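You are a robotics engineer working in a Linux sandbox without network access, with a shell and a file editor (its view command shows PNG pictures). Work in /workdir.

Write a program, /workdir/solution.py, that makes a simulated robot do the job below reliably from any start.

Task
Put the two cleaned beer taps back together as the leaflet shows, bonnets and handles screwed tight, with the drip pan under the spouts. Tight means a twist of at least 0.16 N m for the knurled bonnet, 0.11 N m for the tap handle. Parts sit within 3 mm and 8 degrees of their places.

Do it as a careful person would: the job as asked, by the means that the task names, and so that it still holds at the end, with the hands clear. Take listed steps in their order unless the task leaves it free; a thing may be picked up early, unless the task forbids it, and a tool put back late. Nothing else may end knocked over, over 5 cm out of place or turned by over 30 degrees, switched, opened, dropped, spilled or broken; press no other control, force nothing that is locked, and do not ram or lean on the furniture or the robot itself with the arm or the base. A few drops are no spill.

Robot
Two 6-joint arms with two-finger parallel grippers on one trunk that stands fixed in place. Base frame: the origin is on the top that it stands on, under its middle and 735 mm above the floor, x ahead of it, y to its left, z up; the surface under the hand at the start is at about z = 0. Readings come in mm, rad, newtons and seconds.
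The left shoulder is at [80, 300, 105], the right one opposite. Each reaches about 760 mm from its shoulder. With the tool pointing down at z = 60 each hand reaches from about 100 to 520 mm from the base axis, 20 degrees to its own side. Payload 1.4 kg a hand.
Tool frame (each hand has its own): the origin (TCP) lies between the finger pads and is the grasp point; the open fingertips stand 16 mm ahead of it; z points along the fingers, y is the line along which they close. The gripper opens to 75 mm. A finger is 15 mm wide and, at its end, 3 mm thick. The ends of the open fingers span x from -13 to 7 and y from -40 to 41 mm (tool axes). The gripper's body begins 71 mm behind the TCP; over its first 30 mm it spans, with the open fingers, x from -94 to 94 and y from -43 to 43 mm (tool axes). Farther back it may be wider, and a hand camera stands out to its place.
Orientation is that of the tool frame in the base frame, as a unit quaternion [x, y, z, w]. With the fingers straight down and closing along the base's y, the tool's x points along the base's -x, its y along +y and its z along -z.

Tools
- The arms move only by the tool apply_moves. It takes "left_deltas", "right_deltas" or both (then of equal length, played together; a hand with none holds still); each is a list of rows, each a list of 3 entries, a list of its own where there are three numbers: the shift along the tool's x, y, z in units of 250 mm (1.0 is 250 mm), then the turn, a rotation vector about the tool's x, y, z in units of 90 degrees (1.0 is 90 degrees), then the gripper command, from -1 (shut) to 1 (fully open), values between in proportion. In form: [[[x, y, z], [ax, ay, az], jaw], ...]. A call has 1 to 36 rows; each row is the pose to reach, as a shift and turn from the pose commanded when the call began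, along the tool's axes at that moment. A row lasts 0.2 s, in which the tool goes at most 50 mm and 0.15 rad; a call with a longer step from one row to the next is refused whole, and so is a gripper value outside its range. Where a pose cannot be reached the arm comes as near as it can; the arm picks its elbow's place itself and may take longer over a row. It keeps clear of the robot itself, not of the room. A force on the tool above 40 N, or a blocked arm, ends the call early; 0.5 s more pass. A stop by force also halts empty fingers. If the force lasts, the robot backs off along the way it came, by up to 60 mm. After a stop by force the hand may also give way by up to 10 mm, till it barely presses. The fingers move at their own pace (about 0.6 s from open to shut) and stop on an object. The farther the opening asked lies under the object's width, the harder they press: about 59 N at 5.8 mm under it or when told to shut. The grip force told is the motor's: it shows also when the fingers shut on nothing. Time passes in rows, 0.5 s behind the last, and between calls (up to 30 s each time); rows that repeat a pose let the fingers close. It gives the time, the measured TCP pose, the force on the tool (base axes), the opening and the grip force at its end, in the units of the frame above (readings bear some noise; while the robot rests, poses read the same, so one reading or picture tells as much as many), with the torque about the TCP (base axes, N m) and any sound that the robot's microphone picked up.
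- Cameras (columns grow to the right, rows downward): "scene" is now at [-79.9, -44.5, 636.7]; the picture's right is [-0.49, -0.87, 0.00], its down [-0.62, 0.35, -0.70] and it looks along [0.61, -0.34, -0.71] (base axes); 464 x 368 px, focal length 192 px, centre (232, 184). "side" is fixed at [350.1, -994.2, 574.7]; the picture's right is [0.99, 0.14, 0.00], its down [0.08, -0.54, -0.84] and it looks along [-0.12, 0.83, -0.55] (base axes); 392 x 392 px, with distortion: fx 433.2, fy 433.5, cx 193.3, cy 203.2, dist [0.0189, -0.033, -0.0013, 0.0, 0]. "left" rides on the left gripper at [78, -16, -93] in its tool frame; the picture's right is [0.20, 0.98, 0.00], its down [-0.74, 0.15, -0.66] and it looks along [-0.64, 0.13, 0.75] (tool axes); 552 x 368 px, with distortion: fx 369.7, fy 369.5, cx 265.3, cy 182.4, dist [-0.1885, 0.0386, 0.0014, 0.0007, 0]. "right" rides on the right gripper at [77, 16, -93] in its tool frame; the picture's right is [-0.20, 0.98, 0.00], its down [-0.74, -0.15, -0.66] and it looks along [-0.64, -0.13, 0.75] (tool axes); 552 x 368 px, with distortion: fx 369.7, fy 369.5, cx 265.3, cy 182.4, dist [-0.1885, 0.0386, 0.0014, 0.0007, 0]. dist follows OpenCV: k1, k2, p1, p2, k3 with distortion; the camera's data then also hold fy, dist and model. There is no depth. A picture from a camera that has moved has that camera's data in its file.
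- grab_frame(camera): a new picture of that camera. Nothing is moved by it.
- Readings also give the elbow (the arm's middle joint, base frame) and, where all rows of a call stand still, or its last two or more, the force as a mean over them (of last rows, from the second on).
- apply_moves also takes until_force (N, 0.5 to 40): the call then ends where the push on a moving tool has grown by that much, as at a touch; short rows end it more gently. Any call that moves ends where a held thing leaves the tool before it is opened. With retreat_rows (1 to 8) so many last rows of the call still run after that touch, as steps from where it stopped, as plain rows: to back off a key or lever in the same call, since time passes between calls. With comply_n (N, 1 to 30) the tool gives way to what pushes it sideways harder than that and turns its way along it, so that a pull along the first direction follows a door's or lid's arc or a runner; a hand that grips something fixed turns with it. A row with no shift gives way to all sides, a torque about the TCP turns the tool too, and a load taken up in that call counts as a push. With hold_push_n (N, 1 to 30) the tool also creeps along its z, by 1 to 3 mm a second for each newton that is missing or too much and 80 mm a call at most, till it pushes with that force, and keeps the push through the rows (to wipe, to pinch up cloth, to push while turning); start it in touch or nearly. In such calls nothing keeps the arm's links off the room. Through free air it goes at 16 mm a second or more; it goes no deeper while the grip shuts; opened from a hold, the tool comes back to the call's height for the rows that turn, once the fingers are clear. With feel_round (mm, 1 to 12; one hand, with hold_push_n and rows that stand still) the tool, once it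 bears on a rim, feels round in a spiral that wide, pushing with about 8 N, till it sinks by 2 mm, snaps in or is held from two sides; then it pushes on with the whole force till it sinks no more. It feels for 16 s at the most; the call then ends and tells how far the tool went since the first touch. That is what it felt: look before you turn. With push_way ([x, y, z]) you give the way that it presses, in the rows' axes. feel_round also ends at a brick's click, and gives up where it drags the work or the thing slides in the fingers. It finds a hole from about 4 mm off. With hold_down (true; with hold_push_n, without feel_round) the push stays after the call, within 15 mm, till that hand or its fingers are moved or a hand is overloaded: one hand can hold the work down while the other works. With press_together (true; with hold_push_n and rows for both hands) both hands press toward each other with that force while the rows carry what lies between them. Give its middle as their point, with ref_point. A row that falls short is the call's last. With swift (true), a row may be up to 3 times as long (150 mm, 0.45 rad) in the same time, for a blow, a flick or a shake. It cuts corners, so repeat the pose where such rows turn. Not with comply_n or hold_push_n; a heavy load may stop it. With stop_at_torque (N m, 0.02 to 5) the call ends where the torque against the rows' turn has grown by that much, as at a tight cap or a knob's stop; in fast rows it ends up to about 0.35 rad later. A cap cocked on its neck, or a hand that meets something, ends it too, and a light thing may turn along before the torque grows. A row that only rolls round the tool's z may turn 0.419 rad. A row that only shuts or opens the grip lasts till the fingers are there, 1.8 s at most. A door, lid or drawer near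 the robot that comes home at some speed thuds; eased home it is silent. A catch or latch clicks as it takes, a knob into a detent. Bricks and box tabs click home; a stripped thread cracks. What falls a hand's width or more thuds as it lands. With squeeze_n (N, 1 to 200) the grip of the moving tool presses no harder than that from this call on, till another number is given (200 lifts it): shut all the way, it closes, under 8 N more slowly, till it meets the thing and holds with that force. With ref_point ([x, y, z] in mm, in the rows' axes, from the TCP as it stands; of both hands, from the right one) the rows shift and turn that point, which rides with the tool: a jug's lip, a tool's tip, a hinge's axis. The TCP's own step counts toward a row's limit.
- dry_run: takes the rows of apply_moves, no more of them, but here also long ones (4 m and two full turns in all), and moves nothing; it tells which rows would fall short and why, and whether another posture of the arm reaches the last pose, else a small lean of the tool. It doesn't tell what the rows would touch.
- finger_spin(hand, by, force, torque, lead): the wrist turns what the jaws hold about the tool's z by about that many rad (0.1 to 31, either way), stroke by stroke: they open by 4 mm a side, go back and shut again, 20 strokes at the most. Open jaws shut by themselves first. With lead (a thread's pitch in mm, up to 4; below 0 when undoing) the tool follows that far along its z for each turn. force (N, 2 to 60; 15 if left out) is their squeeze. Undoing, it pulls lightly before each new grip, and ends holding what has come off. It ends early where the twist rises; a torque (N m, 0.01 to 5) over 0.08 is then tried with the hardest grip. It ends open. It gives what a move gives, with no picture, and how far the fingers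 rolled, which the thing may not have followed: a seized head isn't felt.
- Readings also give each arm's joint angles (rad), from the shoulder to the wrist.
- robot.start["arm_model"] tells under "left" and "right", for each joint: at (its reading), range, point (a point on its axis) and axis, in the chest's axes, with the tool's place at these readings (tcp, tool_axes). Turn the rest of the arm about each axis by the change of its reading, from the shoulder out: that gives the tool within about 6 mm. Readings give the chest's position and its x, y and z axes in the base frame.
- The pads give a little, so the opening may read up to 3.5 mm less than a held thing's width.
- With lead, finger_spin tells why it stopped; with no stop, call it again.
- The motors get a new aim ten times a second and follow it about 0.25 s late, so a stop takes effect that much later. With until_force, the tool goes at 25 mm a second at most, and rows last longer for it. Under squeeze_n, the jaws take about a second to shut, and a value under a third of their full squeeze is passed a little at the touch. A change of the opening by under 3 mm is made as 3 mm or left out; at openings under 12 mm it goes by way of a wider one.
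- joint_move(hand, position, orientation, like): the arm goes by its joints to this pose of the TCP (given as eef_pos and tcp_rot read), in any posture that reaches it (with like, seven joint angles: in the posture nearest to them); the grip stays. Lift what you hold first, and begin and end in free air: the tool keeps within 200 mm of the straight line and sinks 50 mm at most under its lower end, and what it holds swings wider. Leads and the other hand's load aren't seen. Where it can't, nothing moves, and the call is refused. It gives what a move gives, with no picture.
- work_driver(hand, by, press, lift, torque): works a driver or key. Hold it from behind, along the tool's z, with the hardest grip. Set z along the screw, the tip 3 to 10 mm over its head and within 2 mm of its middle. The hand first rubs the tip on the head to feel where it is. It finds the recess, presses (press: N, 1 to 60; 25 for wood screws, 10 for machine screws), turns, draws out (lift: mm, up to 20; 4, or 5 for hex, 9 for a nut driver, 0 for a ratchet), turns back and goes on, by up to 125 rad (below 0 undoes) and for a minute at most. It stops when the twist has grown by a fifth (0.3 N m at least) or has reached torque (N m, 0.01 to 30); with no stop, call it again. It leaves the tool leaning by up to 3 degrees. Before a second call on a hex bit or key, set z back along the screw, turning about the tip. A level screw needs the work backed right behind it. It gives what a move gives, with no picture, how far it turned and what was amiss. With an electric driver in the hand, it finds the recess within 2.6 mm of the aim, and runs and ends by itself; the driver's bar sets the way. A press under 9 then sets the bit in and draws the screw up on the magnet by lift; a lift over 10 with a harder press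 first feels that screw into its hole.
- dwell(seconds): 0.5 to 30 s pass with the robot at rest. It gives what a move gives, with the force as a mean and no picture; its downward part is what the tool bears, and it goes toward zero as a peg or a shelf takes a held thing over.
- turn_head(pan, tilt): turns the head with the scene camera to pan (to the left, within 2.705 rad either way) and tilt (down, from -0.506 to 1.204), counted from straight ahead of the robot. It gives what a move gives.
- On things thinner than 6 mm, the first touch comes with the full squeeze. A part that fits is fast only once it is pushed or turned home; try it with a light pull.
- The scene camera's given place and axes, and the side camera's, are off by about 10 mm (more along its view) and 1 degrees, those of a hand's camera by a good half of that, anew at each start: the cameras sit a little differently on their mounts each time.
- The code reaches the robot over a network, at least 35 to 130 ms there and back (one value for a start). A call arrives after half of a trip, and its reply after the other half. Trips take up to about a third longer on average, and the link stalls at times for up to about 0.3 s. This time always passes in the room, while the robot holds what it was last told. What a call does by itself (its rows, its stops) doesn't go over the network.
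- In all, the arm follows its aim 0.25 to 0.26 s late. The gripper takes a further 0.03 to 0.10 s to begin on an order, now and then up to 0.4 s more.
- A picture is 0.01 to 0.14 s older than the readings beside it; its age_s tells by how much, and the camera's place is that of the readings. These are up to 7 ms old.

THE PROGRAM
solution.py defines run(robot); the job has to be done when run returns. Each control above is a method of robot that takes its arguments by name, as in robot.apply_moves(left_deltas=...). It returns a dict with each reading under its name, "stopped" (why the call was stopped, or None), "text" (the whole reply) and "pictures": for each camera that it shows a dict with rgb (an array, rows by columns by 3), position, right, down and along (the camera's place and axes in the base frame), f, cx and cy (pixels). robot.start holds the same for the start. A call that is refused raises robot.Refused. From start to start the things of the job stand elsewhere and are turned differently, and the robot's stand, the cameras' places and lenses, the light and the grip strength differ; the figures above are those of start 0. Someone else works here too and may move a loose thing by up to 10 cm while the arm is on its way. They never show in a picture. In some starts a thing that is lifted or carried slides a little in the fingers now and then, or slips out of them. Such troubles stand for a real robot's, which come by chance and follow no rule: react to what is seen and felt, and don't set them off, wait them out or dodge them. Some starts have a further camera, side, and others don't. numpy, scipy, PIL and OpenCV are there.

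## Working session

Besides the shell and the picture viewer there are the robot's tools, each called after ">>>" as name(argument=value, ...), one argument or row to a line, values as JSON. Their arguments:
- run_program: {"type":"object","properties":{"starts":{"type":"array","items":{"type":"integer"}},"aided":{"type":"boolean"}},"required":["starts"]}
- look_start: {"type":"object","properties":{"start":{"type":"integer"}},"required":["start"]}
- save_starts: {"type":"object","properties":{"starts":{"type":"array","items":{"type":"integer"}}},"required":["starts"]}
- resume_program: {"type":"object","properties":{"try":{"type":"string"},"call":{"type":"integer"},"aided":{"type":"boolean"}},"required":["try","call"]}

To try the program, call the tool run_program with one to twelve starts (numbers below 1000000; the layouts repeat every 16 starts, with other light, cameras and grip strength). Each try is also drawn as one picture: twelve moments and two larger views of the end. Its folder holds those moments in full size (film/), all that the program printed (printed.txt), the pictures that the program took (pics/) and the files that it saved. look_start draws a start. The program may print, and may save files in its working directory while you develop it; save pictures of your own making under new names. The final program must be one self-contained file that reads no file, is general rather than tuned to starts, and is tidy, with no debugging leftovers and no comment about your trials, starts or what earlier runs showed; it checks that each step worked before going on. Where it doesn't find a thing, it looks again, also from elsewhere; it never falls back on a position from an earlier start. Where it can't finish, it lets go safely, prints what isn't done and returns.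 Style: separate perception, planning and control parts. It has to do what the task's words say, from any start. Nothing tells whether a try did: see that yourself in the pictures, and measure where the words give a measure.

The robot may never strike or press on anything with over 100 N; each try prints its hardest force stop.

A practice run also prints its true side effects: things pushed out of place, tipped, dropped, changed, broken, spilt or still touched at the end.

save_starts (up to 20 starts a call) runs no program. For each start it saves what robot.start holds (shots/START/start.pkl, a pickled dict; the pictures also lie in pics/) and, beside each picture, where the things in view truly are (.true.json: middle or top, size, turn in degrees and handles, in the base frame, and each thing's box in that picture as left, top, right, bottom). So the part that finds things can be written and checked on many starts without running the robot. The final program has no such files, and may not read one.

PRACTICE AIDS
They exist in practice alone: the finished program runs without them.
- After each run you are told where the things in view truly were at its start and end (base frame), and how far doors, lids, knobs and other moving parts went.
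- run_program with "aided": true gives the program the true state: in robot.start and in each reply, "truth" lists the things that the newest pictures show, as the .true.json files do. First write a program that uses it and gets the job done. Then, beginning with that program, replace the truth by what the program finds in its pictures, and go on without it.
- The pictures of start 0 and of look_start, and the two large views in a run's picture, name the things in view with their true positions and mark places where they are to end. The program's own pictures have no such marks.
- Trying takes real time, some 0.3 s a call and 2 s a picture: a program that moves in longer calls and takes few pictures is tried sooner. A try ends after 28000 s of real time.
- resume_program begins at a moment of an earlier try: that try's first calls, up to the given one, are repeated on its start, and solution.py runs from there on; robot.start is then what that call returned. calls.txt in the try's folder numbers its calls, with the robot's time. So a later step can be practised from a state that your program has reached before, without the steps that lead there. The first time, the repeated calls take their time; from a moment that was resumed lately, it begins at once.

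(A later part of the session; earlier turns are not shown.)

```bash
cd /workdir && cat src/35_judge.py src/36_search.py
```

```text
# ======================================================================================
# Perception: the part in the hand, and how parts sit
# ======================================================================================

Fit = namedtuple("Fit", "score match seen pose covariance")


def fit_shape(picture, outline_for, frame, pivot, covariance, search=True):
    """The pose near a frame at which outline_for(pose) suits the picture best. The covariance is of a twist about the pivot."""
    def moved(change):
        return shifted(turned(frame, pivot, change[3:]), change[:3])

    def outline_at(change):
        outline = outline_for(moved(change))
        return outline, outline.motion(pivot + change[:3]), point_weights(outline, ["part"])

    start = np.zeros(6)
    outline, motion, weights = outline_at(start)
    if search and len(outline) >= 10:
        start = search_edges(picture, outline, motion, weights, covariance)
    change, left, _, trust = fit_to_edges(outline_at, picture, covariance, (1.5, 0.8), start)
    outline = outline_for(moved(change))
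    if min(len(outline), len(trust)) < 10:
        return Fit(0.0, 0.0, 0, frame, covariance)
    return Fit(clarity_near(picture, outline, 0) - 0.012 * change @ np.linalg.solve(covariance, change), trust.mean(), len(trust), moved(change), left)


class Load(Thing):
    """The part in the hand, with its pose in the tool frame. It may sink between the pads, or be pushed askew."""

    PLAY = np.diag([0.6, 0.15, 0.6, 0.007, 0.018, 0.007]) ** 2
    ASKEW = np.diag([1.2, 0.2, 1.5, 0.02, 0.1, 0.02]) ** 2

    def __init__(self, kind, frame, grip_point):
        super().__init__(kind, frame)
        self.grip_point, self.covariance = grip_point, self.PLAY

    def hulls(self):
        return [carry(self.pose, solid.corners()) for solid in SOLIDS[self.kind]]

    def observe(self, view, down, blockers):
        """Corrects the pose by the picture, allowing for a slip if that suits it clearly better. All is in the tool frame."""
        def outline_for(frame):
            outline = outline_of(view.picture, view.mount, [(self.kind, frame)], None, blockers, 3)
            return outline.keep(~view.behind_fingers(outline))

        def fit_after(sink, doubt, search=True):
            fit = fit_shape(view.picture, outline_for, shifted(self.pose, sink * down[:3]), self.grip_point, self.covariance + doubt, search)
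            return fit._replace(score=fit.score - (sink / 36) ** 2)

        down = np.r_[down * [1, 0, 1], 0, 0, 0]
        steady = fit_after(0, self.PLAY / 16, False)
        slips = [fit_after(sink, self.PLAY * sink / 2 + 2 * np.outer(down, down)) for sink in (2, 5, 8, 11)] + [fit_after(0, self.ASKEW)]
        slipped = max(slips, key=lambda fit: fit.score)
        fit = slipped if slipped.score > 1.2 * steady.score + 0.03 else steady
        self.match, self.seen = fit.match, fit.seen
        if self.shows():
            self.pose, self.covariance = fit.pose, fit.covariance
        view.covered = view.fingers | silhouette(view.picture, view.mount, self.hulls(), 3)


def tongue_scores(view, lever, yaws):
    """How well the picture shows the tongue of the held lever at each of these turns about its stem."""
    outlines = [outline_of(view.picture, view.mount, [("tongue", lever.pose @ upright(0, yaw))], view.fingers, [("lever", lever.pose)], 2) for yaw in yaws]
    return np.array([clarity_near(view.picture, outline, 1.5) for outline in outlines])


def pan_on_stand(sights):
    """How the pan lies on the stand: flat, or with one end on a rail. Sights are views with the camera in the stand's frame."""
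    roll = np.arctan2(RAIL_TOP - PLATE_TOP, PAN_SIZE[0])
    guesses = [(0, y, 1.5) for y in (-2, 2)] + [(side, side * y, 2.0) for side in (1, -1) for y in (5, 10)]
    results = []
    for (side, y, play), x in product(guesses, range(-80, -46, 4)):
        frame = pose((x, y, PLATE_TOP + abs(side) * PAN_SIZE[0] / 2 * roll), rotation([side * roll, 0, 0])) @ upright(0, np.pi / 2)
        fit, scores = Fit(0, 0, 0, frame, np.diag([2.0, play, 0.3, 0.003, 0.005, 0.03]) ** 2), []
        for view, camera in sights:
            def outline_for(frame):
                return outline_of(view.picture, camera, [("pan", frame)], view.covered, [("stand", np.eye(4))])

            fit = fit_shape(view.picture, outline_for, fit.pose, fit.pose[:3, 3], fit.covariance + np.diag([0.3] * 3 + [0.002] * 3) ** 2)
            scores.append(fit.score)
        results.append(fit._replace(score=np.mean(scores)))
    return max(results, key=lambda fit: fit.score)


def seal_in_socket(view, camera, side):
    """Tells whether a tap's seal shows "seated" or "askew", else None. The camera is given in the stand's frame."""
    def clarity(frame):
        outline = outline_of(view.picture, camera, [("seal", frame)], view.covered, [("stand", np.eye(4))], 2)
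        return clarity_near(view.picture, outline, 1) * min(1, len(outline) / 25)

    def is_red(frame):
        face = carry(frame, circle(7.4, 4, 36))
        face = face[~np.any([solid.hides(face, camera[:3, 3]) for solid in SOLIDS["stand"]], axis=0)]
        logs = np.log(view.picture.sharp + 6)
        red = sample(logs[..., 0] - logs[..., 1], view.picture, view.picture.project(camera, face), view.covered) > 0.5
        return red.sum() > max(4, len(red) / 2)

    seated = pose((NECK_X, side * NECK_Y, SOCKET_FLOOR))
    askew = max((seated @ pose(UP * (8.8 * np.sin(tilt) + 1.2) + level(way), rotation(-tilt * level(way + np.pi / 2))) @ pose((0, 0, -2))
                 for tilt, way in product((0.45, 0.55, 0.65), np.arange(16) * np.pi / 8)), key=clarity)
    if clarity(askew) > max(0.48, clarity(seated)) and is_red(askew):
        return "askew"
    return "seated" if is_red(seated) else None


# ======================================================================================
# Perception: searching by colour
# ======================================================================================

def ramp(values, low, high):
    return np.clip((values - low) / (high - low), 0, 1)


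def sample(image, picture, pixels, covered=None):
    """The image's values at these pixels; NaN where they can't be seen."""
    columns, rows = np.moveaxis(np.clip(pixels + 0.5, 0, picture.size - 1).astype(int), -1, 0)
    seen = picture.holds(pixels, 1)
    if covered is not None:
        seen &= ~covered[rows, columns]
    values = image[rows, columns]
    return np.where(seen.reshape(seen.shape + (1,) * (values.ndim - seen.ndim)), values, np.nan)


def mean_seen(values, share=0.6):
    """The mean over the last axis; NaN where too few values were seen."""
    count = np.isfinite(values).sum(-1)
    return np.where(count >= share * values.shape[-1], np.nansum(values, -1) / np.maximum(count, 1), np.nan)


def board_grid(board, step, margin=0.0):
    half = np.array(BOARD_SIZE[:2]) / 2 + margin
    return carry(board, grid(np.arange(-half[0], half[0], step), np.arange(-half[1], half[1], step)))


def colour_cues(picture, camera, board, covered=None):
    """Maps from 0 to 1 of the things' colours, judged against the grey of the board."""
    logs = np.log(picture.sharp + 6)
    greys = sample(logs, picture, picture.project(camera, board_grid(board, 8, -25)), covered)
    greys = greys[np.isfinite(greys[:, 0])]
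    if len(greys) < 10:
        return None
    logs = logs - np.median(greys, axis=0)
    light, red, yellow = logs.mean(2), logs[..., 0] - logs[..., 1], logs[..., 1] - logs[..., 2]
    return {
        "red": ramp(red - np.maximum(yellow, 0), 0.35, 0.65),
        "white": ramp(light, 0.15, 0.35) * ramp(red + yellow, 0.55, 0.4),
        "brass": ramp(yellow - 0.5 * red, 0.35, 0.55),
        "dark wood": ramp(red, 0.2, 0.32) * ramp(red, 0.85, 0.65) * ramp(yellow - red, 0.1, -0.02) * ramp(light, 0.1, -0.15),
        "light wood": ramp(yellow, 0.12, 0.22) * ramp(red, 0.05, 0.13) * ramp(yellow, 0.7, 0.5) * ramp(light, -0.6, -0.3),
        "dark": ramp(light, -0.4, -0.8) * ramp(np.hypot(red, yellow), 0.3, 0.2),
        "grey": ramp(np.hypot(red, yellow), 0.2, 0.1) * ramp(light, 0.45, 0.25) * ramp(light, -1.3, -0.9),
    }


def best_places(scores, places, least, apart, most=4):
    scores, found = np.nan_to_num(scores, nan=-1.0), []
    while len(found) < most and len(scores) and scores.max() > least:
        best = scores.argmax()
        found.append((scores[best], places[best]))
        scores = np.where(np.linalg.norm(places - places[best], axis=1) < apart, -1.0, scores)
    return found


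def contrast(cue, picture, camera, places, inside, outside, covered=None):
    """For a shape at each place: how much more of the cue lies on its inside points than on those around it."""
    means = [mean_seen(sample(cue, picture, picture.project(camera, places[:, None] + points), covered)) for points in (inside, outside)]
    return means[0] - means[1]


def find_board_and_stand(picture):
    """The rough poses of the board and the stand in the work frame, from an overview picture; or None."""
    camera = shifted(picture.told_pose, -UP * BOARD_SIZE[2])
    logs = np.log(cv2.GaussianBlur(picture.rgb, (0, 0), 1.2) + 6)
    greyness = np.clip(logs[..., 2] - logs[..., 0], -0.6, 0.1)

    def border(inset):
        x, y = np.array(BOARD_SIZE[:2]) / 2 - inset
        return np.vstack([grid([-x, x], np.linspace(-y, y, 9)), grid(np.linspace(-x, x, 6)[1:-1], [-y, y])])

    def best_pose(cue, places, yaws, inside, outside):
        scores = np.array([contrast(cue, picture, camera, places, carry(upright(0, yaw), inside), carry(upright(0, yaw), outside)) for yaw in yaws])
        yaw, place = np.unravel_index(np.nan_to_num(scores, nan=-1.0).argmax(), scores.shape)
        return scores[yaw, place], upright(places[place], yaws[yaw])

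    yaws = np.radians(np.arange(-48, 49, 6))
    _, board = best_pose(greyness, grid(np.arange(200, 601, 20), np.arange(-600, 601, 20)), yaws, border(30), border(-30))
    near = np.arange(-32, 33, 4)
    score, board = best_pose(greyness, board[:3, 3] + grid(near, near), heading(board) + np.radians(np.arange(-6, 7)), border(8), border(-8))
    cues = colour_cues(picture, camera, board)
    if not score > 0.1 or cues is None:
        return None
    places = board_grid(board, 3, -50)
    brass = np.vstack([grid([55], np.linspace(-68, 68, 8), 100), np.linspace([50, 0, 30], [50, 0, 75], 5)])
    places = places[mean_seen(sample(cues["brass"], picture, picture.project(camera, places[:, None] + brass))) > 0.25]
    score, stand = best_by_edges(picture, camera, "stand", places, heading(board) + np.radians(np.arange(-30, 31, 3)))
    return (board, stand) if score > 0.2 else None


def best_by_edges(picture, camera, kind, places, yaws, covered=None):
    """The score and the pose, among these places and headings, at which a thing's edges suit the picture best."""
    best = (0.0, None)
    middle = places.mean(0) if len(places) else None
    for yaw in yaws if len(places) else ():
        frame = upright(middle, yaw)
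        eye = carry(inverse(frame), camera[:3, 3])
        points, tangents = (np.vstack(each) for each in zip(*[solid.edges(eye, 3.0) for solid in SOLIDS[kind]]))
        shown = ~np.any([solid.hides(points, eye) for solid in SOLIDS[kind]], axis=0)
        thinned = slice(None, None, max(1, shown.sum() // 120))
        points, tangents = points[shown][thinned] @ frame[:3, :3].T, unit(tangents[shown][thinned]) @ frame[:3, :3].T
        pixels = picture.project(camera, places[:, None] + points)
        normals = (picture.project(camera, places[:, None] + points + tangents) - pixels)[..., ::-1] * [1, -1]
        scores = picture.edge_score(pixels, normals, covered)
        if scores.max() > best[0]:
            best = (scores.max(), upright(places[scores.argmax()], yaw))
    return best


# For each small part: its colour, points within it, points on the board around it, and the height of its base.
PATTERNS = {
    "seal": ("red", circle(7.4, 3.5), circle(17, 0), PEG_TOP),
    "ring": ("white", circle(6.7, 5.5), circle(17, 0), PEG_TOP),
    "bonnet": ("brass", np.vstack([circle(13, 19), circle(13, 3)]), circle(32, 8), 0.0),
    "holder": ("light wood", np.vstack([circle(11.5, 15), circle(10, 3)]), circle(26, 7), 0.0),
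    "handle": ("dark wood", np.vstack([circle(6, z, 4) for z in (26, 36, 46, 56)]), circle(22, 4), 0.0),
}


def candidates(kind, view, camera, board, cues):
    """The poses at which the picture may show a thing of this kind, the likeliest first."""
    def share(colour, points):
        pixels = view.picture.project(camera, places[:, None] + points)
        return mean_seen(sample(cues[colour], view.picture, pixels, view.covered))

    if kind == "pan":
        places = board_grid(board, 3, 5)
        places = places[share("dark", circle(14, 12)) > 0.25]
        places = places[share("grey", circle(48, 5)) > 0.4]
        score, frame = best_by_edges(view.picture, camera, kind, places, np.radians(np.arange(-90, 90, 4)), view.covered)
        return [frame] if score > 0.4 else []
    colour, inside, outside, height = PATTERNS[kind]
    places = board_grid(board, 2.5, 10) + UP * height
    places = places[share(colour, inside[::3]) > 0.3]
    places = places[share("grey", outside) > 0.55]
    scores = share(colour, inside) - share(colour, outside)
    if kind == "handle":
        ferrule = share("brass", circle(5, 6, 6))
        scores = np.minimum(scores, ferrule) + 0.1 * (scores + ferrule)
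    return [upright(place) for _, place in best_places(scores, places, 0.45, 25)]


def near(things, position, reach):
    return [thing for thing in things if np.linalg.norm((thing.position - position)[:2]) < reach]


def discover_levers(world, view):
    """Looks for levers that stand in the holders in view."""
    for holder in world.of_kind("holder"):
        if holder.shows() and not near(world.of_kind("lever"), holder.position, 15):
            lever = world.add(Thing("lever", upright(holder.point(z=BALL_IN_HOLDER))), (0.4, 0.4, 0.3, 0.03, 0.03, 1e-3), holder)
            world.observe(view, [lever])
            if not (lever.shows() and lever.match > 0.6):
                world.remove(lever)
    for lever in world.of_kind("lever"):
        lever.sightings += lever.shows()


def discover(world, view, board, kinds):
    """Searches the view for things of these kinds: a known one gains a sighting, a new one joins the world."""
    camera = world.camera(view)
    cues = colour_cues(view.picture, camera, board, view.covered)
    if cues is None:
        return
    for stand in world.of_kind("stand"):
        steel = silhouette(view.picture, camera, [carry(stand.pose, solid.corners()) for solid in SOLIDS["stand"]], 2)
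        for colour in set(cues) - {"red", "grey"}:
            cues[colour][steel] = 0

    for kind in kinds:
        if kind == "lever":
            discover_levers(world, view)
            continue
        for frame in candidates(kind, view, camera, board, cues):
            known = [thing for thing in near(world.of_kind(kind), frame[:3, 3], 8) if thing.shows()]
            if not known:
                height = 4.0 if kind in ("seal", "ring") else STANDING[0]
                new = world.add(Thing(kind, frame), (4, 4, height, *STANDING[1:], 0.06 if kind == "pan" else 1e-3))
                world.observe(view, [new])
                rivals = near([thing for thing in world.things if thing is not new], new.position, 70 if kind == "pan" else 18)
                rivals = [thing for thing in rivals if thing.kind == kind or (kind != "pan" and thing.kind not in ("stand", "lever"))]
                wins = new.shows() and new.match > max([0.7] + [thing.match + 0.04 for thing in rivals])
                for thing in rivals if wins else [new]:
                    world.remove(thing)
                known = [new] if wins else []
            for thing in known:
                thing.sightings += 1
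```

```bash
cd /workdir && cat src/40_plan.py src/50_servo.py
```

```text
# ======================================================================================
# Planning
# ======================================================================================

def tool_pose(position, yaw, pitch):
    """The tool pointing down, its fingertips swung forward by the pitch, facing along the yaw."""
    return pose(position, rotation(UP * yaw) @ rotation([0, -pitch, 0]) @ np.diag([-1.0, 1.0, -1.0]))


def by_tip(tip, yaw, pitch):
    """The tool pose that has the middle of the fingertips' ends at this point."""
    tool = tool_pose(tip, yaw, pitch)
    return shifted(tool, -tool[:3, :3] @ TIP)


SKINS = {kind: np.vstack([solid.skin() for solid in solids]) for kind, solids in SOLIDS.items()}
DIRECTIONS = unit(np.delete(np.indices((3, 3, 3)).reshape(3, -1).T - 1.0, 13, axis=0))
TRAVEL_GAP = 14.0


def leaned(tool, pivot, bearing, angle):
    """The tool swung about the pivot so that it points farther out along the bearing."""
    return turned(tool, pivot, -angle * level(bearing + np.pi / 2))


def holding(load, tool, position, axis=UP):
    """The tool pose nearest to the given one that has its load at this position, along this axis."""
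    present = (tool @ load.pose)[:3, 2]
    tool = turned(tool, tool[:3, 3], unit(cross(present, axis)) * np.arccos(np.clip(present @ axis, -1, 1)))
    return shifted(tool, position - carry(tool, load.position))


class Room:
    """Tells how far the hand and its load keep from the things and the board."""

    def __init__(self, things, opening, load=None):
        self.points = np.vstack([carry(thing.pose, SKINS[thing.kind]) for thing in things])
        pieces = finger_hulls(opening) + [WRIST.corners(), HAND_CAMERA.corners()] + (load.hulls() if load else [])
        pieces += [(FINGER_BASE.corners() + [0, opening / 2, 0]) * [1, side, 1] for side in (1, -1)]
        self.corners = np.vstack(pieces)
        self.pieces = []
        for piece in pieces:
            normals = np.unique(np.vstack([ConvexHull(piece).equations[:, :3], DIRECTIONS]).round(3), axis=0)
            self.pieces.append((piece.min(0) - 30, piece.max(0) + 30, normals, (piece @ normals.T).max(0)))

    def gap(self, tool):
        local = carry(inverse(tool), self.points)
        local = local[(np.abs(local) < 220).all(1)]
        gap = min(30.0, carry(tool, self.corners)[:, 2].min())
        for low, high, normals, extents in self.pieces:
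            near = local[((local > low) & (local < high)).all(1)]
            if len(near):
                gap = min(gap, (near @ normals.T - extents).max(1).min())
        return gap


class Planner:
    """Turns true tool poses into joint angles and finds ways between them."""

    def __init__(self, world):
        self.world, self.arm, self.chain = world, world.arm, world.arm.chain
        self.foot = self.chain.pivots[0] * [1, 1, 0]

    def bearing(self, point):
        return np.arctan2(point[1] - self.foot[1], point[0] - self.foot[0])

    def joints_for(self, tool, guess=None, margin=0.025):
        """The joint angles for this pose, or None if it is out of reach."""
        if guess is None:
            bearing = self.bearing(tool[:3, 3])
            roll = wrapped(bearing - np.arctan2(tool[1, 1], tool[0, 1]) + np.pi / 2)
            guess = self.arm.USUAL_POSTURE + [bearing, 0, 0, 0, 0, roll]
        joints = self.chain.solve(tool, guess, self.arm.forward)
        return joints if joints is not None and self.chain.margin(joints) >= margin and self._spares_itself(joints) else None

    def _spares_itself(self, joints):
        tool, pivots, _ = self.chain.forward(joints)
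        trunk = np.vstack([np.linspace(self.foot, pivots[1], 5), np.linspace(pivots[1], pivots[2], 12)])
        return np.linalg.norm(trunk - carry(tool, self.arm.mount[:3, 3]), axis=1).min() > 90

    def nearest(self, tool, margin=0.05):
        """Joint angles for this position, with the tool leaned no more than its reach requires; or None."""
        for angle in sorted(np.radians(np.arange(-20, 41, 2)), key=abs):
            joints = self.joints_for(leaned(tool, tool[:3, 3], self.bearing(tool[:3, 3]), angle), margin=margin)
            if joints is not None:
                return joints
        return None

    def _ways_out(self, joints):
        """Ways from a pose into free air: none, straight up, and up and back toward the arm's foot."""
        tool = self.arm.forward(joints)[0]
        outward = level(self.bearing(tool[:3, 3]))
        back = -outward * max(0.0, (tool[:3, 3] - self.foot) @ outward - 200)
        lists = [[UP * rise] for rise in (25, 60, 100, 150, 200)]
        lists += [[UP * rise, UP * rise + back] for rise in (25, 70, 120)] + [[back], [back, back + UP * 110]]
        ways = [[self.nearest(shifted(tool, shift)) for shift in shifts] for shifts in lists]
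        return [[joints]] + [[joints] + way for way in ways if all(stop is not None for stop in way)]

    def route(self, start, goal, room):
        """The shortest clear way between two postures, as a list of postures after the first."""
        ends = [(tool[:3, 3], room.gap(tool) - 1.5) for tool in (self.arm.forward(joints)[0] for joints in (start, goal))]
        known = {}

        def is_free(joints, widening):
            tool = self.arm.forward(joints)[0]
            return room.gap(tool) >= min(TRAVEL_GAP, *(gap + widening * np.linalg.norm(tool[:3, 3] - end) for end, gap in ends))

        def is_clear(first, second, widening):
            key = (id(first), id(second), widening)
            if key not in known:
                steps = np.linspace(first, second, 2 + int(np.abs(second - first).max() / 0.03))
                known[key] = all(is_free(joints, widening) for joints in steps)
            return known[key]

        if is_clear(start, goal, 0.15):
            return [goal]
        ways_in = self._ways_out(goal)
        ways = [out + back[::-1] for out in self._ways_out(start) for back in ways_in]
        ways.sort(key=lambda way: np.abs(np.diff(way, axis=0) * [1.5, 1.5, 1, 0.5, 0.5, 0.3]).max(1).sum())
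        for widening in (0.15, 0.03):
            for way in ways:
                if all(is_clear(first, second, widening) for first, second in zip(way, way[1:])):
                    return way[1:]
        raise Trouble("there is no clear way")

    def least_pitch(self, tools_at, wish):
        """The smallest pitch from the wish on at which all of tools_at(pitch) are within reach."""
        for pitch in wish + np.radians(np.arange(0, 40)):
            if all(self.joints_for(tool, margin=0.045) is not None for tool in tools_at(pitch)):
                return pitch
        raise Trouble("a place is out of reach")

    def widest_stroke(self, tip, room):
        """The pitch at which the tool swings farthest about the vertical through this tip, and the least and most yaw."""
        def limit(pitch, sense):
            yaw = None
            for trial in self.bearing(tip) + sense * np.arange(0, 1.35, 0.1):
                tool = by_tip(tip, trial, pitch)
                if self.joints_for(tool, margin=0.06) is None or room.gap(tool) < 10:
                    break
                yaw = trial
            return yaw

        options = [(pitch, limit(pitch, -1), limit(pitch, 1)) for pitch in np.radians(np.arange(8, 41, 4))]
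        options = [option for option in options if option[1] is not None]
        if not options:
            raise Trouble("there is no room to turn the hand")
        return max(options, key=lambda option: option[2] - option[1] - 2.2 * option[0])

    def ease(self, tip, yaw, pitch, room):
        """How freely the tool comes down to this tip; minus infinity where it can't."""
        tools = [by_tip(tip + UP * rise, yaw, pitch) for rise in (0, 15, 40)]
        postures, gaps = [self.joints_for(tool, margin=0.06) for tool in tools], [room.gap(tool) for tool in tools]
        if any(joints is None for joints in postures) or min(gaps) < -2:
            return -np.inf
        return np.minimum(gaps, 12).sum() + 40 * min(0.14, *map(self.chain.margin, postures))

    def roomiest(self, tip, yaws, pitch, room):
        """The yaw with which the tool comes down to this tip most freely; the earlier ones are preferred."""
        merits = [self.ease(tip, yaw, pitch, room) - 0.5 * index for index, yaw in enumerate(yaws)]
        if max(merits) == -np.inf:
            raise Trouble("there is no room for the hand")
        return yaws[np.argmax(merits)]

    def change_of_grip(self, tip, turn, pitch, room):
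        """The yaws at which to leave a thing at this tip and to take it again, so that the grip turns by this much or half a turn less."""
        starts = self.bearing(tip) + np.arange(-1.5, 1.51, 0.1)
        pairs = [(yaw, yaw + change) for yaw in starts for change in (turn, turn - np.copysign(np.pi, turn))]
        return max(pairs, key=lambda pair: min(self.ease(tip, yaw, pitch, room) - abs(yaw - self.bearing(tip)) for yaw in pair))

    def outlook(self, bearing, distance, height, pitch):
        return tool_pose(self.foot + distance * level(bearing) + UP * height, bearing, np.radians(pitch))

    def survey(self, board, stand, rise=0):
        """Poses for looking over the board, from the stand outward to either end."""
        ends = sorted(self.bearing(carry(board, [0, side * BOARD_SIZE[1] / 2, 0])) for side in (1, -1))
        middle = self.bearing(stand[:3, 3])
        outward = [np.linspace(middle, end, 4)[1:] for end in (ends[1] - 0.1, ends[0] + 0.05)]
        stops = [(middle, 205, 16), (middle, 165, 6)]
        for bearings in outward:
            stops += [(bearing, 205, 18) for bearing in bearings] + [(bearing + 0.1, 165, 6) for bearing in bearings[::-1]]
        return [self.outlook(bearing, 215 - rise / 2, height + rise, pitch) for bearing, height, pitch in stops]

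    def around(self, point):
        """Poses for looking at the board around a point, those with no room for the hand left out."""
        bearing, distance = self.bearing(point), np.linalg.norm((point - self.foot)[:2])
        stops = [self.outlook(bearing + turn, max(190, distance - back), 150, 8)
                 for turn, back in ((0, 60), (0, 130), (0.25, 80), (-0.25, 80), (0, -10))]
        room = Room(self.world.things, FULL_OPENING)
        return [stop for stop in stops if room.gap(stop) > TRAVEL_GAP]
# ======================================================================================
# Control: the arm
# ======================================================================================

FRICTION = np.array([0.006, 0.016, 0.017, 0.015, 0.012, 0.013])
SHAKE_SIGNS = np.array([1, 1, -1, 1, -1, 1])
MOST_ROWS = 36


class Servo:
    """Drives one arm by joint angles. Each joint trails its command by its friction."""

    def __init__(self, robot, hand, chain):
        self.robot, self.hand, self.chain = robot, hand, chain
        self.command, self.joints, self.sense = chain.rest.copy(), chain.rest.copy(), np.zeros(6)
        self.reply, self.jaw, self.squeeze = robot.start, FULL_OPENING, 200
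        self.sag = np.zeros(6)

    def reading(self, name):
        return np.array(self.reply[f"{self.hand}_{name}"])

    @property
    def opening(self):
        return float(self.reading("opening"))

    def told_tool(self):
        return pose(self.reading("eef_pos"), Rotation.from_quat(self.reading("tcp_rot")).as_matrix())

    def _take(self, reply):
        self.reply = reply
        told = self.reading("joint angles")[JOINTS]
        joints = self.chain.solve(self.told_tool(), told)
        joints = told if joints is None or np.abs(joints - told).max() > 0.01 else joints
        self.sense = np.clip(self.sense + (joints - self.joints) / 0.003, -1, 1)
        self.joints = joints

    def _divided(self, commands):
        """The commands, with more put between those that lie farther apart than a row may go."""
        rows, last = [], self.command
        for command in commands:
            step = twist_between(self.chain.forward(last)[0], self.chain.forward(command)[0])
            count = 1 + int(max(np.linalg.norm(step[:3]) / 45, np.linalg.norm(step[3:]) / 0.145))
            rows += [last + (command - last) * (i + 1) / count for i in range(count)]
            last = command
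        return rows

    def play(self, commands, jaw=None):
        """Sends joint commands, one a row, and an opening for the fingers."""
        commands = self._divided(np.clip(commands + self.sag, self.chain.low + 0.002, self.chain.high - 0.002))
        self.jaw = self.jaw if jaw is None else float(np.clip(jaw, 0, FULL_OPENING))
        for first in range(0, len(commands), MOST_ROWS):
            back, rows = inverse(self.chain.forward(self.command)[0]), []
            for command in commands[first:first + MOST_ROWS]:
                step = back @ self.chain.forward(command)[0]
                rows.append([(step[:3, 3] / 250).tolist(), (rotation_vector(step[:3, :3]) / (np.pi / 2)).tolist(), 2 * self.jaw / FULL_OPENING - 1])
            self._take(self.robot.apply_moves(**{f"{self.hand}_deltas": rows}, squeeze_n=self.squeeze))
            self.command, reason = command, self.reply["stopped"]
            if reason or "out of reach" in self.reply["text"]:
                self.rest()
            if reason:
                raise Trouble(f"the arm {reason}")

    def rest(self):
        """Commands the arm to stay where it is, which makes the commanded pose known again after a stop."""
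        self.command = np.clip(self.joints, self.chain.low + 0.002, self.chain.high - 0.002)
        tool = self.chain.forward(self.command)[0]
        self._take(self.robot.joint_move(hand=self.hand, position=tool[:3, 3].tolist(), orientation=Rotation.from_matrix(tool[:3, :3]).as_quat().tolist(),
                                         like=self.reading("joint angles").tolist()))

    def leading(self, path):
        """The commands that draw the joints along a path against their friction."""
        commands, expected = [], self.joints.copy()
        for joints in path:
            way = joints - expected
            moving = np.abs(way) > 0.001
            commands.append(joints + FRICTION * np.sign(way) * moving)
            expected = np.where(moving, joints, expected)
        return np.array(commands)

    def stepped(self, waypoints, pace):
        """A path through the waypoints in rows of at most this pace in mm, and a turn to match."""
        path, last = [], self.joints
        for joints in waypoints:
            step = twist_between(self.chain.forward(last)[0], self.chain.forward(joints)[0])
            turn = max(np.linalg.norm(step[3:]), np.abs(joints - last).max())
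            count = int(max(np.linalg.norm(step[:3]) / pace, turn / min(0.07, pace / 250))) + 1
            path += [last + (joints - last) * (i + 1) / count for i in range(count)]
            last = joints

    def follow(self, waypoints, pace=20.0, jaw=None):
        self.play(self.leading(self.stepped(waypoints, pace)), jaw)

    def shake_to(self, target, chosen=1.0, strongest=1.6, rows=12):
        """Rocks the chosen joints about the target with a dying swing, so that friction leaves them near it.

        What they still lack is taken for sag and made up for from then on, so the hand has to be in free air.
        """
        swings = np.linspace(strongest, 0.8, rows) * (-1) ** (np.arange(rows) // 2)
        self.play(np.vstack([target + np.outer(swings, FRICTION * SHAKE_SIGNS * chosen), target]))
        self.sense = self.sense * (1 - chosen)
        error = (target - self.joints) * chosen
        self.sag = np.clip(self.sag + error - np.clip(error, -0.002, 0.002), -0.03, 0.03)
        return np.abs(error).max()

    def shake_along(self, path, chosen=1.0, strength=1.1):
        """Follows a path while rocking the chosen joints just enough to keep them from sticking."""
        swings = strength * (-1) ** (np.arange(len(path)) // 2)
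        self.play(np.vstack([path + np.outer(swings, FRICTION * SHAKE_SIGNS * chosen), path[-1]]))
        self.sense = self.sense * (1 - chosen)

    def grip(self, opening, force=200):
        self.squeeze = force
        self.play(np.tile(self.command - self.sag, (2, 1)), opening)

    def picture(self, camera):
        return Picture(self.robot.grab_frame(camera=camera)["pictures"][camera])
```

```bash
cd /workdir && cat src/60_work.py
```

```text
# ======================================================================================
# Control: looking, carrying and fitting
# ======================================================================================

PARTS = {"pan": 1, "bonnet": 2, "handle": 2, "holder": 2, "lever": 2, "seal": 2, "ring": 2}

# The fingertips' height on the part, its width there, the opening and the force, and how far above it the open fingers pass.
Grip = namedtuple("Grip", "height width opening force clear")
GRIPS = {
    "pan": Grip(7, 50, 68, 25, 22),
    "seal": Grip(-4.5, 17, 30, 8, 17),
    "lever": Grip(10, 7.5, 30, 20, 42),
    "ring": Grip(-4.5, 17, 30, 12, 19),
    "bonnet": Grip(4, 35, 52, 20, 24),
    "handle": Grip(40, 25, 46, 24, 54),
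}


def grip_height(part):
    """The fingertips' height on a part; they reach down past it only where it rests on a peg."""
    height = GRIPS[part.kind].height
    return height if abs(part.position[2] - PEG_TOP) < 2.5 else max(height, 0.2)


def overview(robot):
    """The rough poses of the board and the stand, from the head camera."""
    found = find_board_and_stand(Picture(robot.start["pictures"]["scene"]))
    for pan in (-0.7, -0.3, 0.3, 0.7):
        if found is None:
            robot.turn_head(pan=pan, tilt=0.85)
            found = find_board_and_stand(Picture(robot.grab_frame(camera="scene")["pictures"]["scene"]))
    if found is None:
        raise Trouble("the tap stand was not found")
    return found


class Worker:
    """One arm with its camera, and what it knows of the work."""

    def __init__(self, robot):
        self.board, stand = overview(robot)
        hand = "right" if stand[1, 3] < 0 else "left"
        chain = Chain(robot.start, hand)
        self.servo = Servo(robot, hand, chain)
        first = Picture(robot.start["pictures"][hand])
        self.told_mount = inverse(self.servo.told_tool()) @ first.told_pose
        self.arm = ArmModel(chain, self.told_mount)
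        self.world = World(self.arm)
        self.plan = Planner(self.world)
        self.stand = self.world.add(Thing("stand", stand), (15, 15, *STANDING, 0.05))
        self.fitted = {}
        self.held = self.taken_from = self.taken_with = self.missed_at = None

    def tool(self):
        return self.arm.forward(self.servo.joints, self.servo.sense)[0]

    def reach(self, tool, guess=None):
        joints = self.plan.joints_for(tool, guess)
        if joints is None:
            raise Trouble("a pose is out of reach")
        return joints

    def view(self):
        servo = self.servo
        picture = servo.picture(servo.hand)
        joints = servo.chain.solve(picture.told_pose @ inverse(self.told_mount), servo.joints)
        return View(picture, servo.joints if joints is None else joints, servo.sense, self.arm.mount, servo.opening)

    def look(self):
        if self.has_dropped():
            raise Trouble(f"the {self.held.kind} is not in the fingers")
        view = self.view()
        if self.held:
            back = inverse(self.tool())
            self.held.observe(view, -back[:3, 2], [(thing.kind, back @ thing.pose) for thing in self.world.things])
        self.world.observe(view)
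        return view

    def has_dropped(self):
        return self.held is not None and self.servo.opening < 0.6 * GRIPS[self.taken_from.kind].width

    # ---- moving

    def travel(self, tool, opening=None, pace=25.0):
        """Goes by a clear way to this position, leaning the tool more if its reach requires it."""
        goal = self.plan.nearest(tool, 0.03)
        if goal is None:
            raise Trouble("a place is out of reach")
        if np.abs(self.servo.command - self.servo.sag - self.servo.joints).max() > 0.05:
            self.servo.rest()
        widest = max(self.servo.opening, opening or 0)
        self.servo.sag *= np.abs(goal - self.servo.joints).max() < 0.3
        self.servo.follow(self.plan.route(self.servo.joints, goal, Room(self.world.things, widest, self.held)), pace, opening)

    def line(self, tool, step):
        """The joint path of a straight move to this pose."""
        start = self.tool()
        twist, path = twist_between(start, tool), [self.servo.joints]
        count = 1 + int(max(np.linalg.norm(twist[:3]), 150 * np.linalg.norm(twist[3:])) / step)
        for i in range(count):
            path.append(self.reach(nudged(start, twist * (i + 1) / count), path[-1]))
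        return np.array(path[1:])

    def slide(self, tool, step=4.0):
        self.servo.play(self.servo.leading(self.line(tool, step)))

    def rise(self, height):
        """Goes straight up as far as it can, leaning the tool more if its reach requires it."""
        for share in (1, 0.6, 0.3):
            joints = self.plan.nearest(shifted(self.tool(), UP * height * share), 0.035)
            if joints is not None:
                return self.slide(self.arm.forward(joints)[0])

    def glide(self, tool, step=1.0):
        """A slow and exact straight move."""
        path = self.line(tool, step)
        self.servo.shake_along(np.vstack([path] + [path[-1]] * 3))

    def rates(self, point):
        """How a point of the tool frame moves per rad of each joint."""
        tool, pivots, axes = self.arm.forward(self.servo.joints, self.servo.sense)
        return joint_twists(pivots, axes, carry(tool, point))[:3]

    def trim(self, point, goal, across=0.35, height=0.8, tries=5):
        """Brings a point of the tool frame to the goal with the wrist and the shoulder alone."""
        for _ in range(tries):
            error, rates = goal - carry(self.tool(), point), self.rates(point)
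            if np.linalg.norm(error[:2]) < across and abs(error[2]) < height:
                return
            change = np.zeros(6)
            change[[3, 4]] = np.linalg.solve(rates[:2, [3, 4]], error[:2])
            if abs((error - rates @ change)[2]) > height:
                change[[1, 3, 4]] = np.linalg.solve(rates[:, [1, 3, 4]], error)
            chosen = np.linalg.norm(rates * change, axis=0) > 0.5 * across
            self.servo.shake_to(self.servo.joints + change * chosen, chosen, 1.4, 10)

    def settle(self, tool, point, across=0.35, height=0.8):
        target = self.reach(tool, self.servo.joints)
        if self.servo.shake_to(target) > 0.007:
            self.servo.shake_to(target)
        self.trim(point, carry(tool, point), across, height)

    def dip(self, point, depth, step=0.8):
        """Lowers a point of the tool frame with the shoulder alone, so that no other joint slips."""
        change = -depth / self.rates(point)[2, 1]
        shares = np.linspace(0, 1, 2 + int(abs(depth) / step))
        self.servo.play(self.servo.joints + np.outer(shares * change + np.sign(change) * FRICTION[1], np.eye(6)[1]))

    def above(self, tool, point, gap):
        """The pose from which a dip by the gap leads to this one."""
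        joints = self.reach(tool)
        _, pivots, axes = self.arm.forward(joints)
        joints[1] += gap / joint_twists(pivots, axes, carry(tool, point))[2, 1]
        return self.arm.forward(joints)[0]

    def line_up(self, place, spot, gaps, across):
        """Brings a spot of the load to rest the last of these gaps above its place, on the arc of a dip.

        place() gives the tool's pose with the load at its place, by what is known at that moment.
        """
        def aim(gap):
            point = self.held.point(z=spot)
            return point, self.above(place(), point, gap)

        point, tool = aim(gaps[0])
        self.settle(tool, point, 1.0, 1.5)
        point, tool = aim(gaps[1])
        self.dip(point, (carry(self.tool(), point) - carry(tool, point))[2], 1.5)
        for _ in range(4):
            self.look()
            point, tool = aim(gaps[1])
            point, tool = aim(gaps[1] - np.clip((carry(tool, point) - carry(self.tool(), point))[2], -1.5, 1.5))
            if np.linalg.norm((carry(tool, point) - carry(self.tool(), point))[:2]) < 1.25 * across:
                return
            self.trim(point, carry(tool, point), across, 1.2)

    def height_of(self, spot):
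        return carry(self.tool(), self.held.point(z=spot))[2]

    def lower(self, spot, height):
        """Dips a spot of the load to this height."""
        self.dip(self.held.point(z=spot), self.height_of(spot) - height)

    def swing(self, start, pivot, angle, sink=0.0):
        """Turns the tool from the start pose about the vertical through the pivot."""
        path = [self.servo.joints]
        for share in np.linspace(0, 1, 2 + int(abs(angle) / 0.12)):
            path.append(self.reach(shifted(turned(start, pivot, UP * angle * share), -UP * sink * share), path[-1]))
        self.servo.play(self.servo.leading(path[1:]))

    # ---- finding

    def calibrate_mount(self, tool):
        """Finds how the camera sits on the hand, from the fingers in its pictures."""
        for pitch in (0.0, 0.3, 0.6):
            self.travel(leaned(tool, tool[:3, 3], self.plan.bearing(tool[:3, 3]), pitch))
            shots = []
            for opening in (FULL_OPENING, 15, 45):
                self.servo.grip(opening)
                shots.append((self.servo.picture(self.servo.hand), self.servo.opening))
            mount = find_mount(shots, self.told_mount)
            if mount is not None:
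                self.arm.mount = mount
                return
        raise Trouble("the fingers do not show in the hand camera")

    def survey(self):
        stops = self.plan.survey(self.board, self.stand.pose)
        swing = self.plan.bearing(self.tool()[:3, 3]) - self.plan.bearing(stops[0][:3, 3])
        self.calibrate_mount(turned(stops[0], self.plan.foot, UP * swing))
        for index, stop in enumerate(stops):
            self.travel(stop, FULL_OPENING, 30)
            view = self.look()
            if index:
                discover(self.world, view, self.board, PARTS)
        for kind, number in PARTS.items():
            for thing in sorted(self.world.of_kind(kind), key=lambda thing: -thing.sightings)[number:]:
                self.world.remove(thing)

    def missing(self):
        return [kind for kind, number in PARTS.items() if len(self.world.of_kind(kind)) < number]

    def find(self, kind):
        """The loose parts of a kind. Missing ones are looked for: near where one was missed, then all over the board."""
        stops = [] if self.missed_at is None else self.plan.around(self.missed_at)
        for stop in stops + self.plan.survey(self.board, self.stand.pose, 30):
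            if kind not in self.missing():
                break
            self.travel(stop, FULL_OPENING, 30)
            discover(self.world, self.look(), self.board, self.missing())
        if kind in self.missing():
            raise Trouble(f"a {kind} was not found")
        return [thing for thing in self.world.of_kind(kind) if thing not in self.fitted.values()]

    def nearest(self, kind, point):
        return min(self.find(kind), key=lambda thing: np.linalg.norm(thing.position - point))

    def miss(self, part):
        """Forgets a part that is not where it should be, along with what it stood in."""
        self.missed_at = part.position
        self.fitted = {key: thing for key, thing in self.fitted.items() if thing is not part}
        for thing in list(self.world.things):
            if thing is part or (thing.kind == "holder" and np.linalg.norm(thing.position - part.position) < 30 and not thing.shows()):
                self.world.remove(thing)
        raise Trouble(f"the {part.kind} is not where it should be")

    # ---- taking and leaving

    def take(self, part, pitch, yaws, across=0.5):
        """Grips a part, facing along that of the yaws which leaves the hand most room."""
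        grip = GRIPS[part.kind]
        room = Room([thing for thing in self.world.things if thing is not part], grip.opening)
        turn = self.plan.roomiest(part.point(z=grip_height(part)), yaws, pitch, room) - heading(part.pose)

        def grasp(rise=0.0):
            return by_tip(part.point(z=grip_height(part)) + UP * rise, heading(part.pose) + turn, pitch)

        self.world.loosen(part, (0.7, 0.7, 0, 0, 0, 0))
        for back, rise in ((grip.clear + 45, 0), (0, grip.clear)):
            self.travel(grasp(rise) @ pose((0, 0, -back)), grip.opening)
            self.look()
            if not part.shows():
                self.miss(part)
        self.glide(grasp(), 2.0)
        self.look()
        self.trim(TIP, carry(grasp(), TIP), across, max(across, 0.7))
        self.servo.grip(0, grip.force)
        frame = inverse(self.tool()) @ part.pose
        grip_point = carry(frame, UP * max(grip.height + 4, 2.5))
        self.world.remove(part)
        self.held, self.taken_from = Load(part.kind, shifted(frame, [0, -grip_point[1], 0]), grip_point * [1, 0, 1]), part
        self.taken_with = grasp()
        self.look()

    def let_go(self, frame, spread, on=None):
        """Opens the fingers; the part is taken to come to rest near this pose."""
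        part = Thing(self.taken_from.kind, frame)
        self.servo.grip(GRIPS[part.kind].opening)
        self.servo.sag[:] = 0
        self.held = None
        return self.world.add(part, spread, on)

    def put_back(self):
        """Returns the load to where it was taken from."""
        home = self.taken_from.pose
        grip, foot = GRIPS[self.taken_from.kind], LEVER_FOOT if self.taken_from.kind == "lever" else 0

        def place():
            return holding(self.held, self.taken_with, home[:3, 3] + UP * (3 - foot / 3.5))

        if np.linalg.norm(twist_between(self.tool(), place()) * [1, 1, 0, 0, 0, 50]) > 10:
            self.travel(shifted(place(), UP * (20 - foot)))
            self.look()
        self.line_up(place, foot, (12, 9), 0.7)
        self.lower(0, home[2, 3] - 0.5)
        for extra in (1, 4):
            if self.height_of(0) > home[2, 3] + 1.5:
                self.glide(holding(self.held, self.taken_with, home[:3, 3] - UP * extra))
        part = self.let_go(upright(home[:3, 3], heading(self.tool() @ self.held.pose)), (1, 1, 0.5, 0.05, 0.05, 0.02))
        self.rise(grip.clear)
        return part

    def recover(self):
        """Empties the hand after trouble and brings it into free air."""
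        if self.has_dropped():
            self.missed_at, self.held = carry(self.tool(), TIP) * [1, 1, 0], None
        if self.held:
            self.rise(35)
            self.put_back()
        self.servo.grip(min(FULL_OPENING, max(self.servo.opening + 16, 30)))
        self.servo.sag[:] = 0
        self.rise(30)
```

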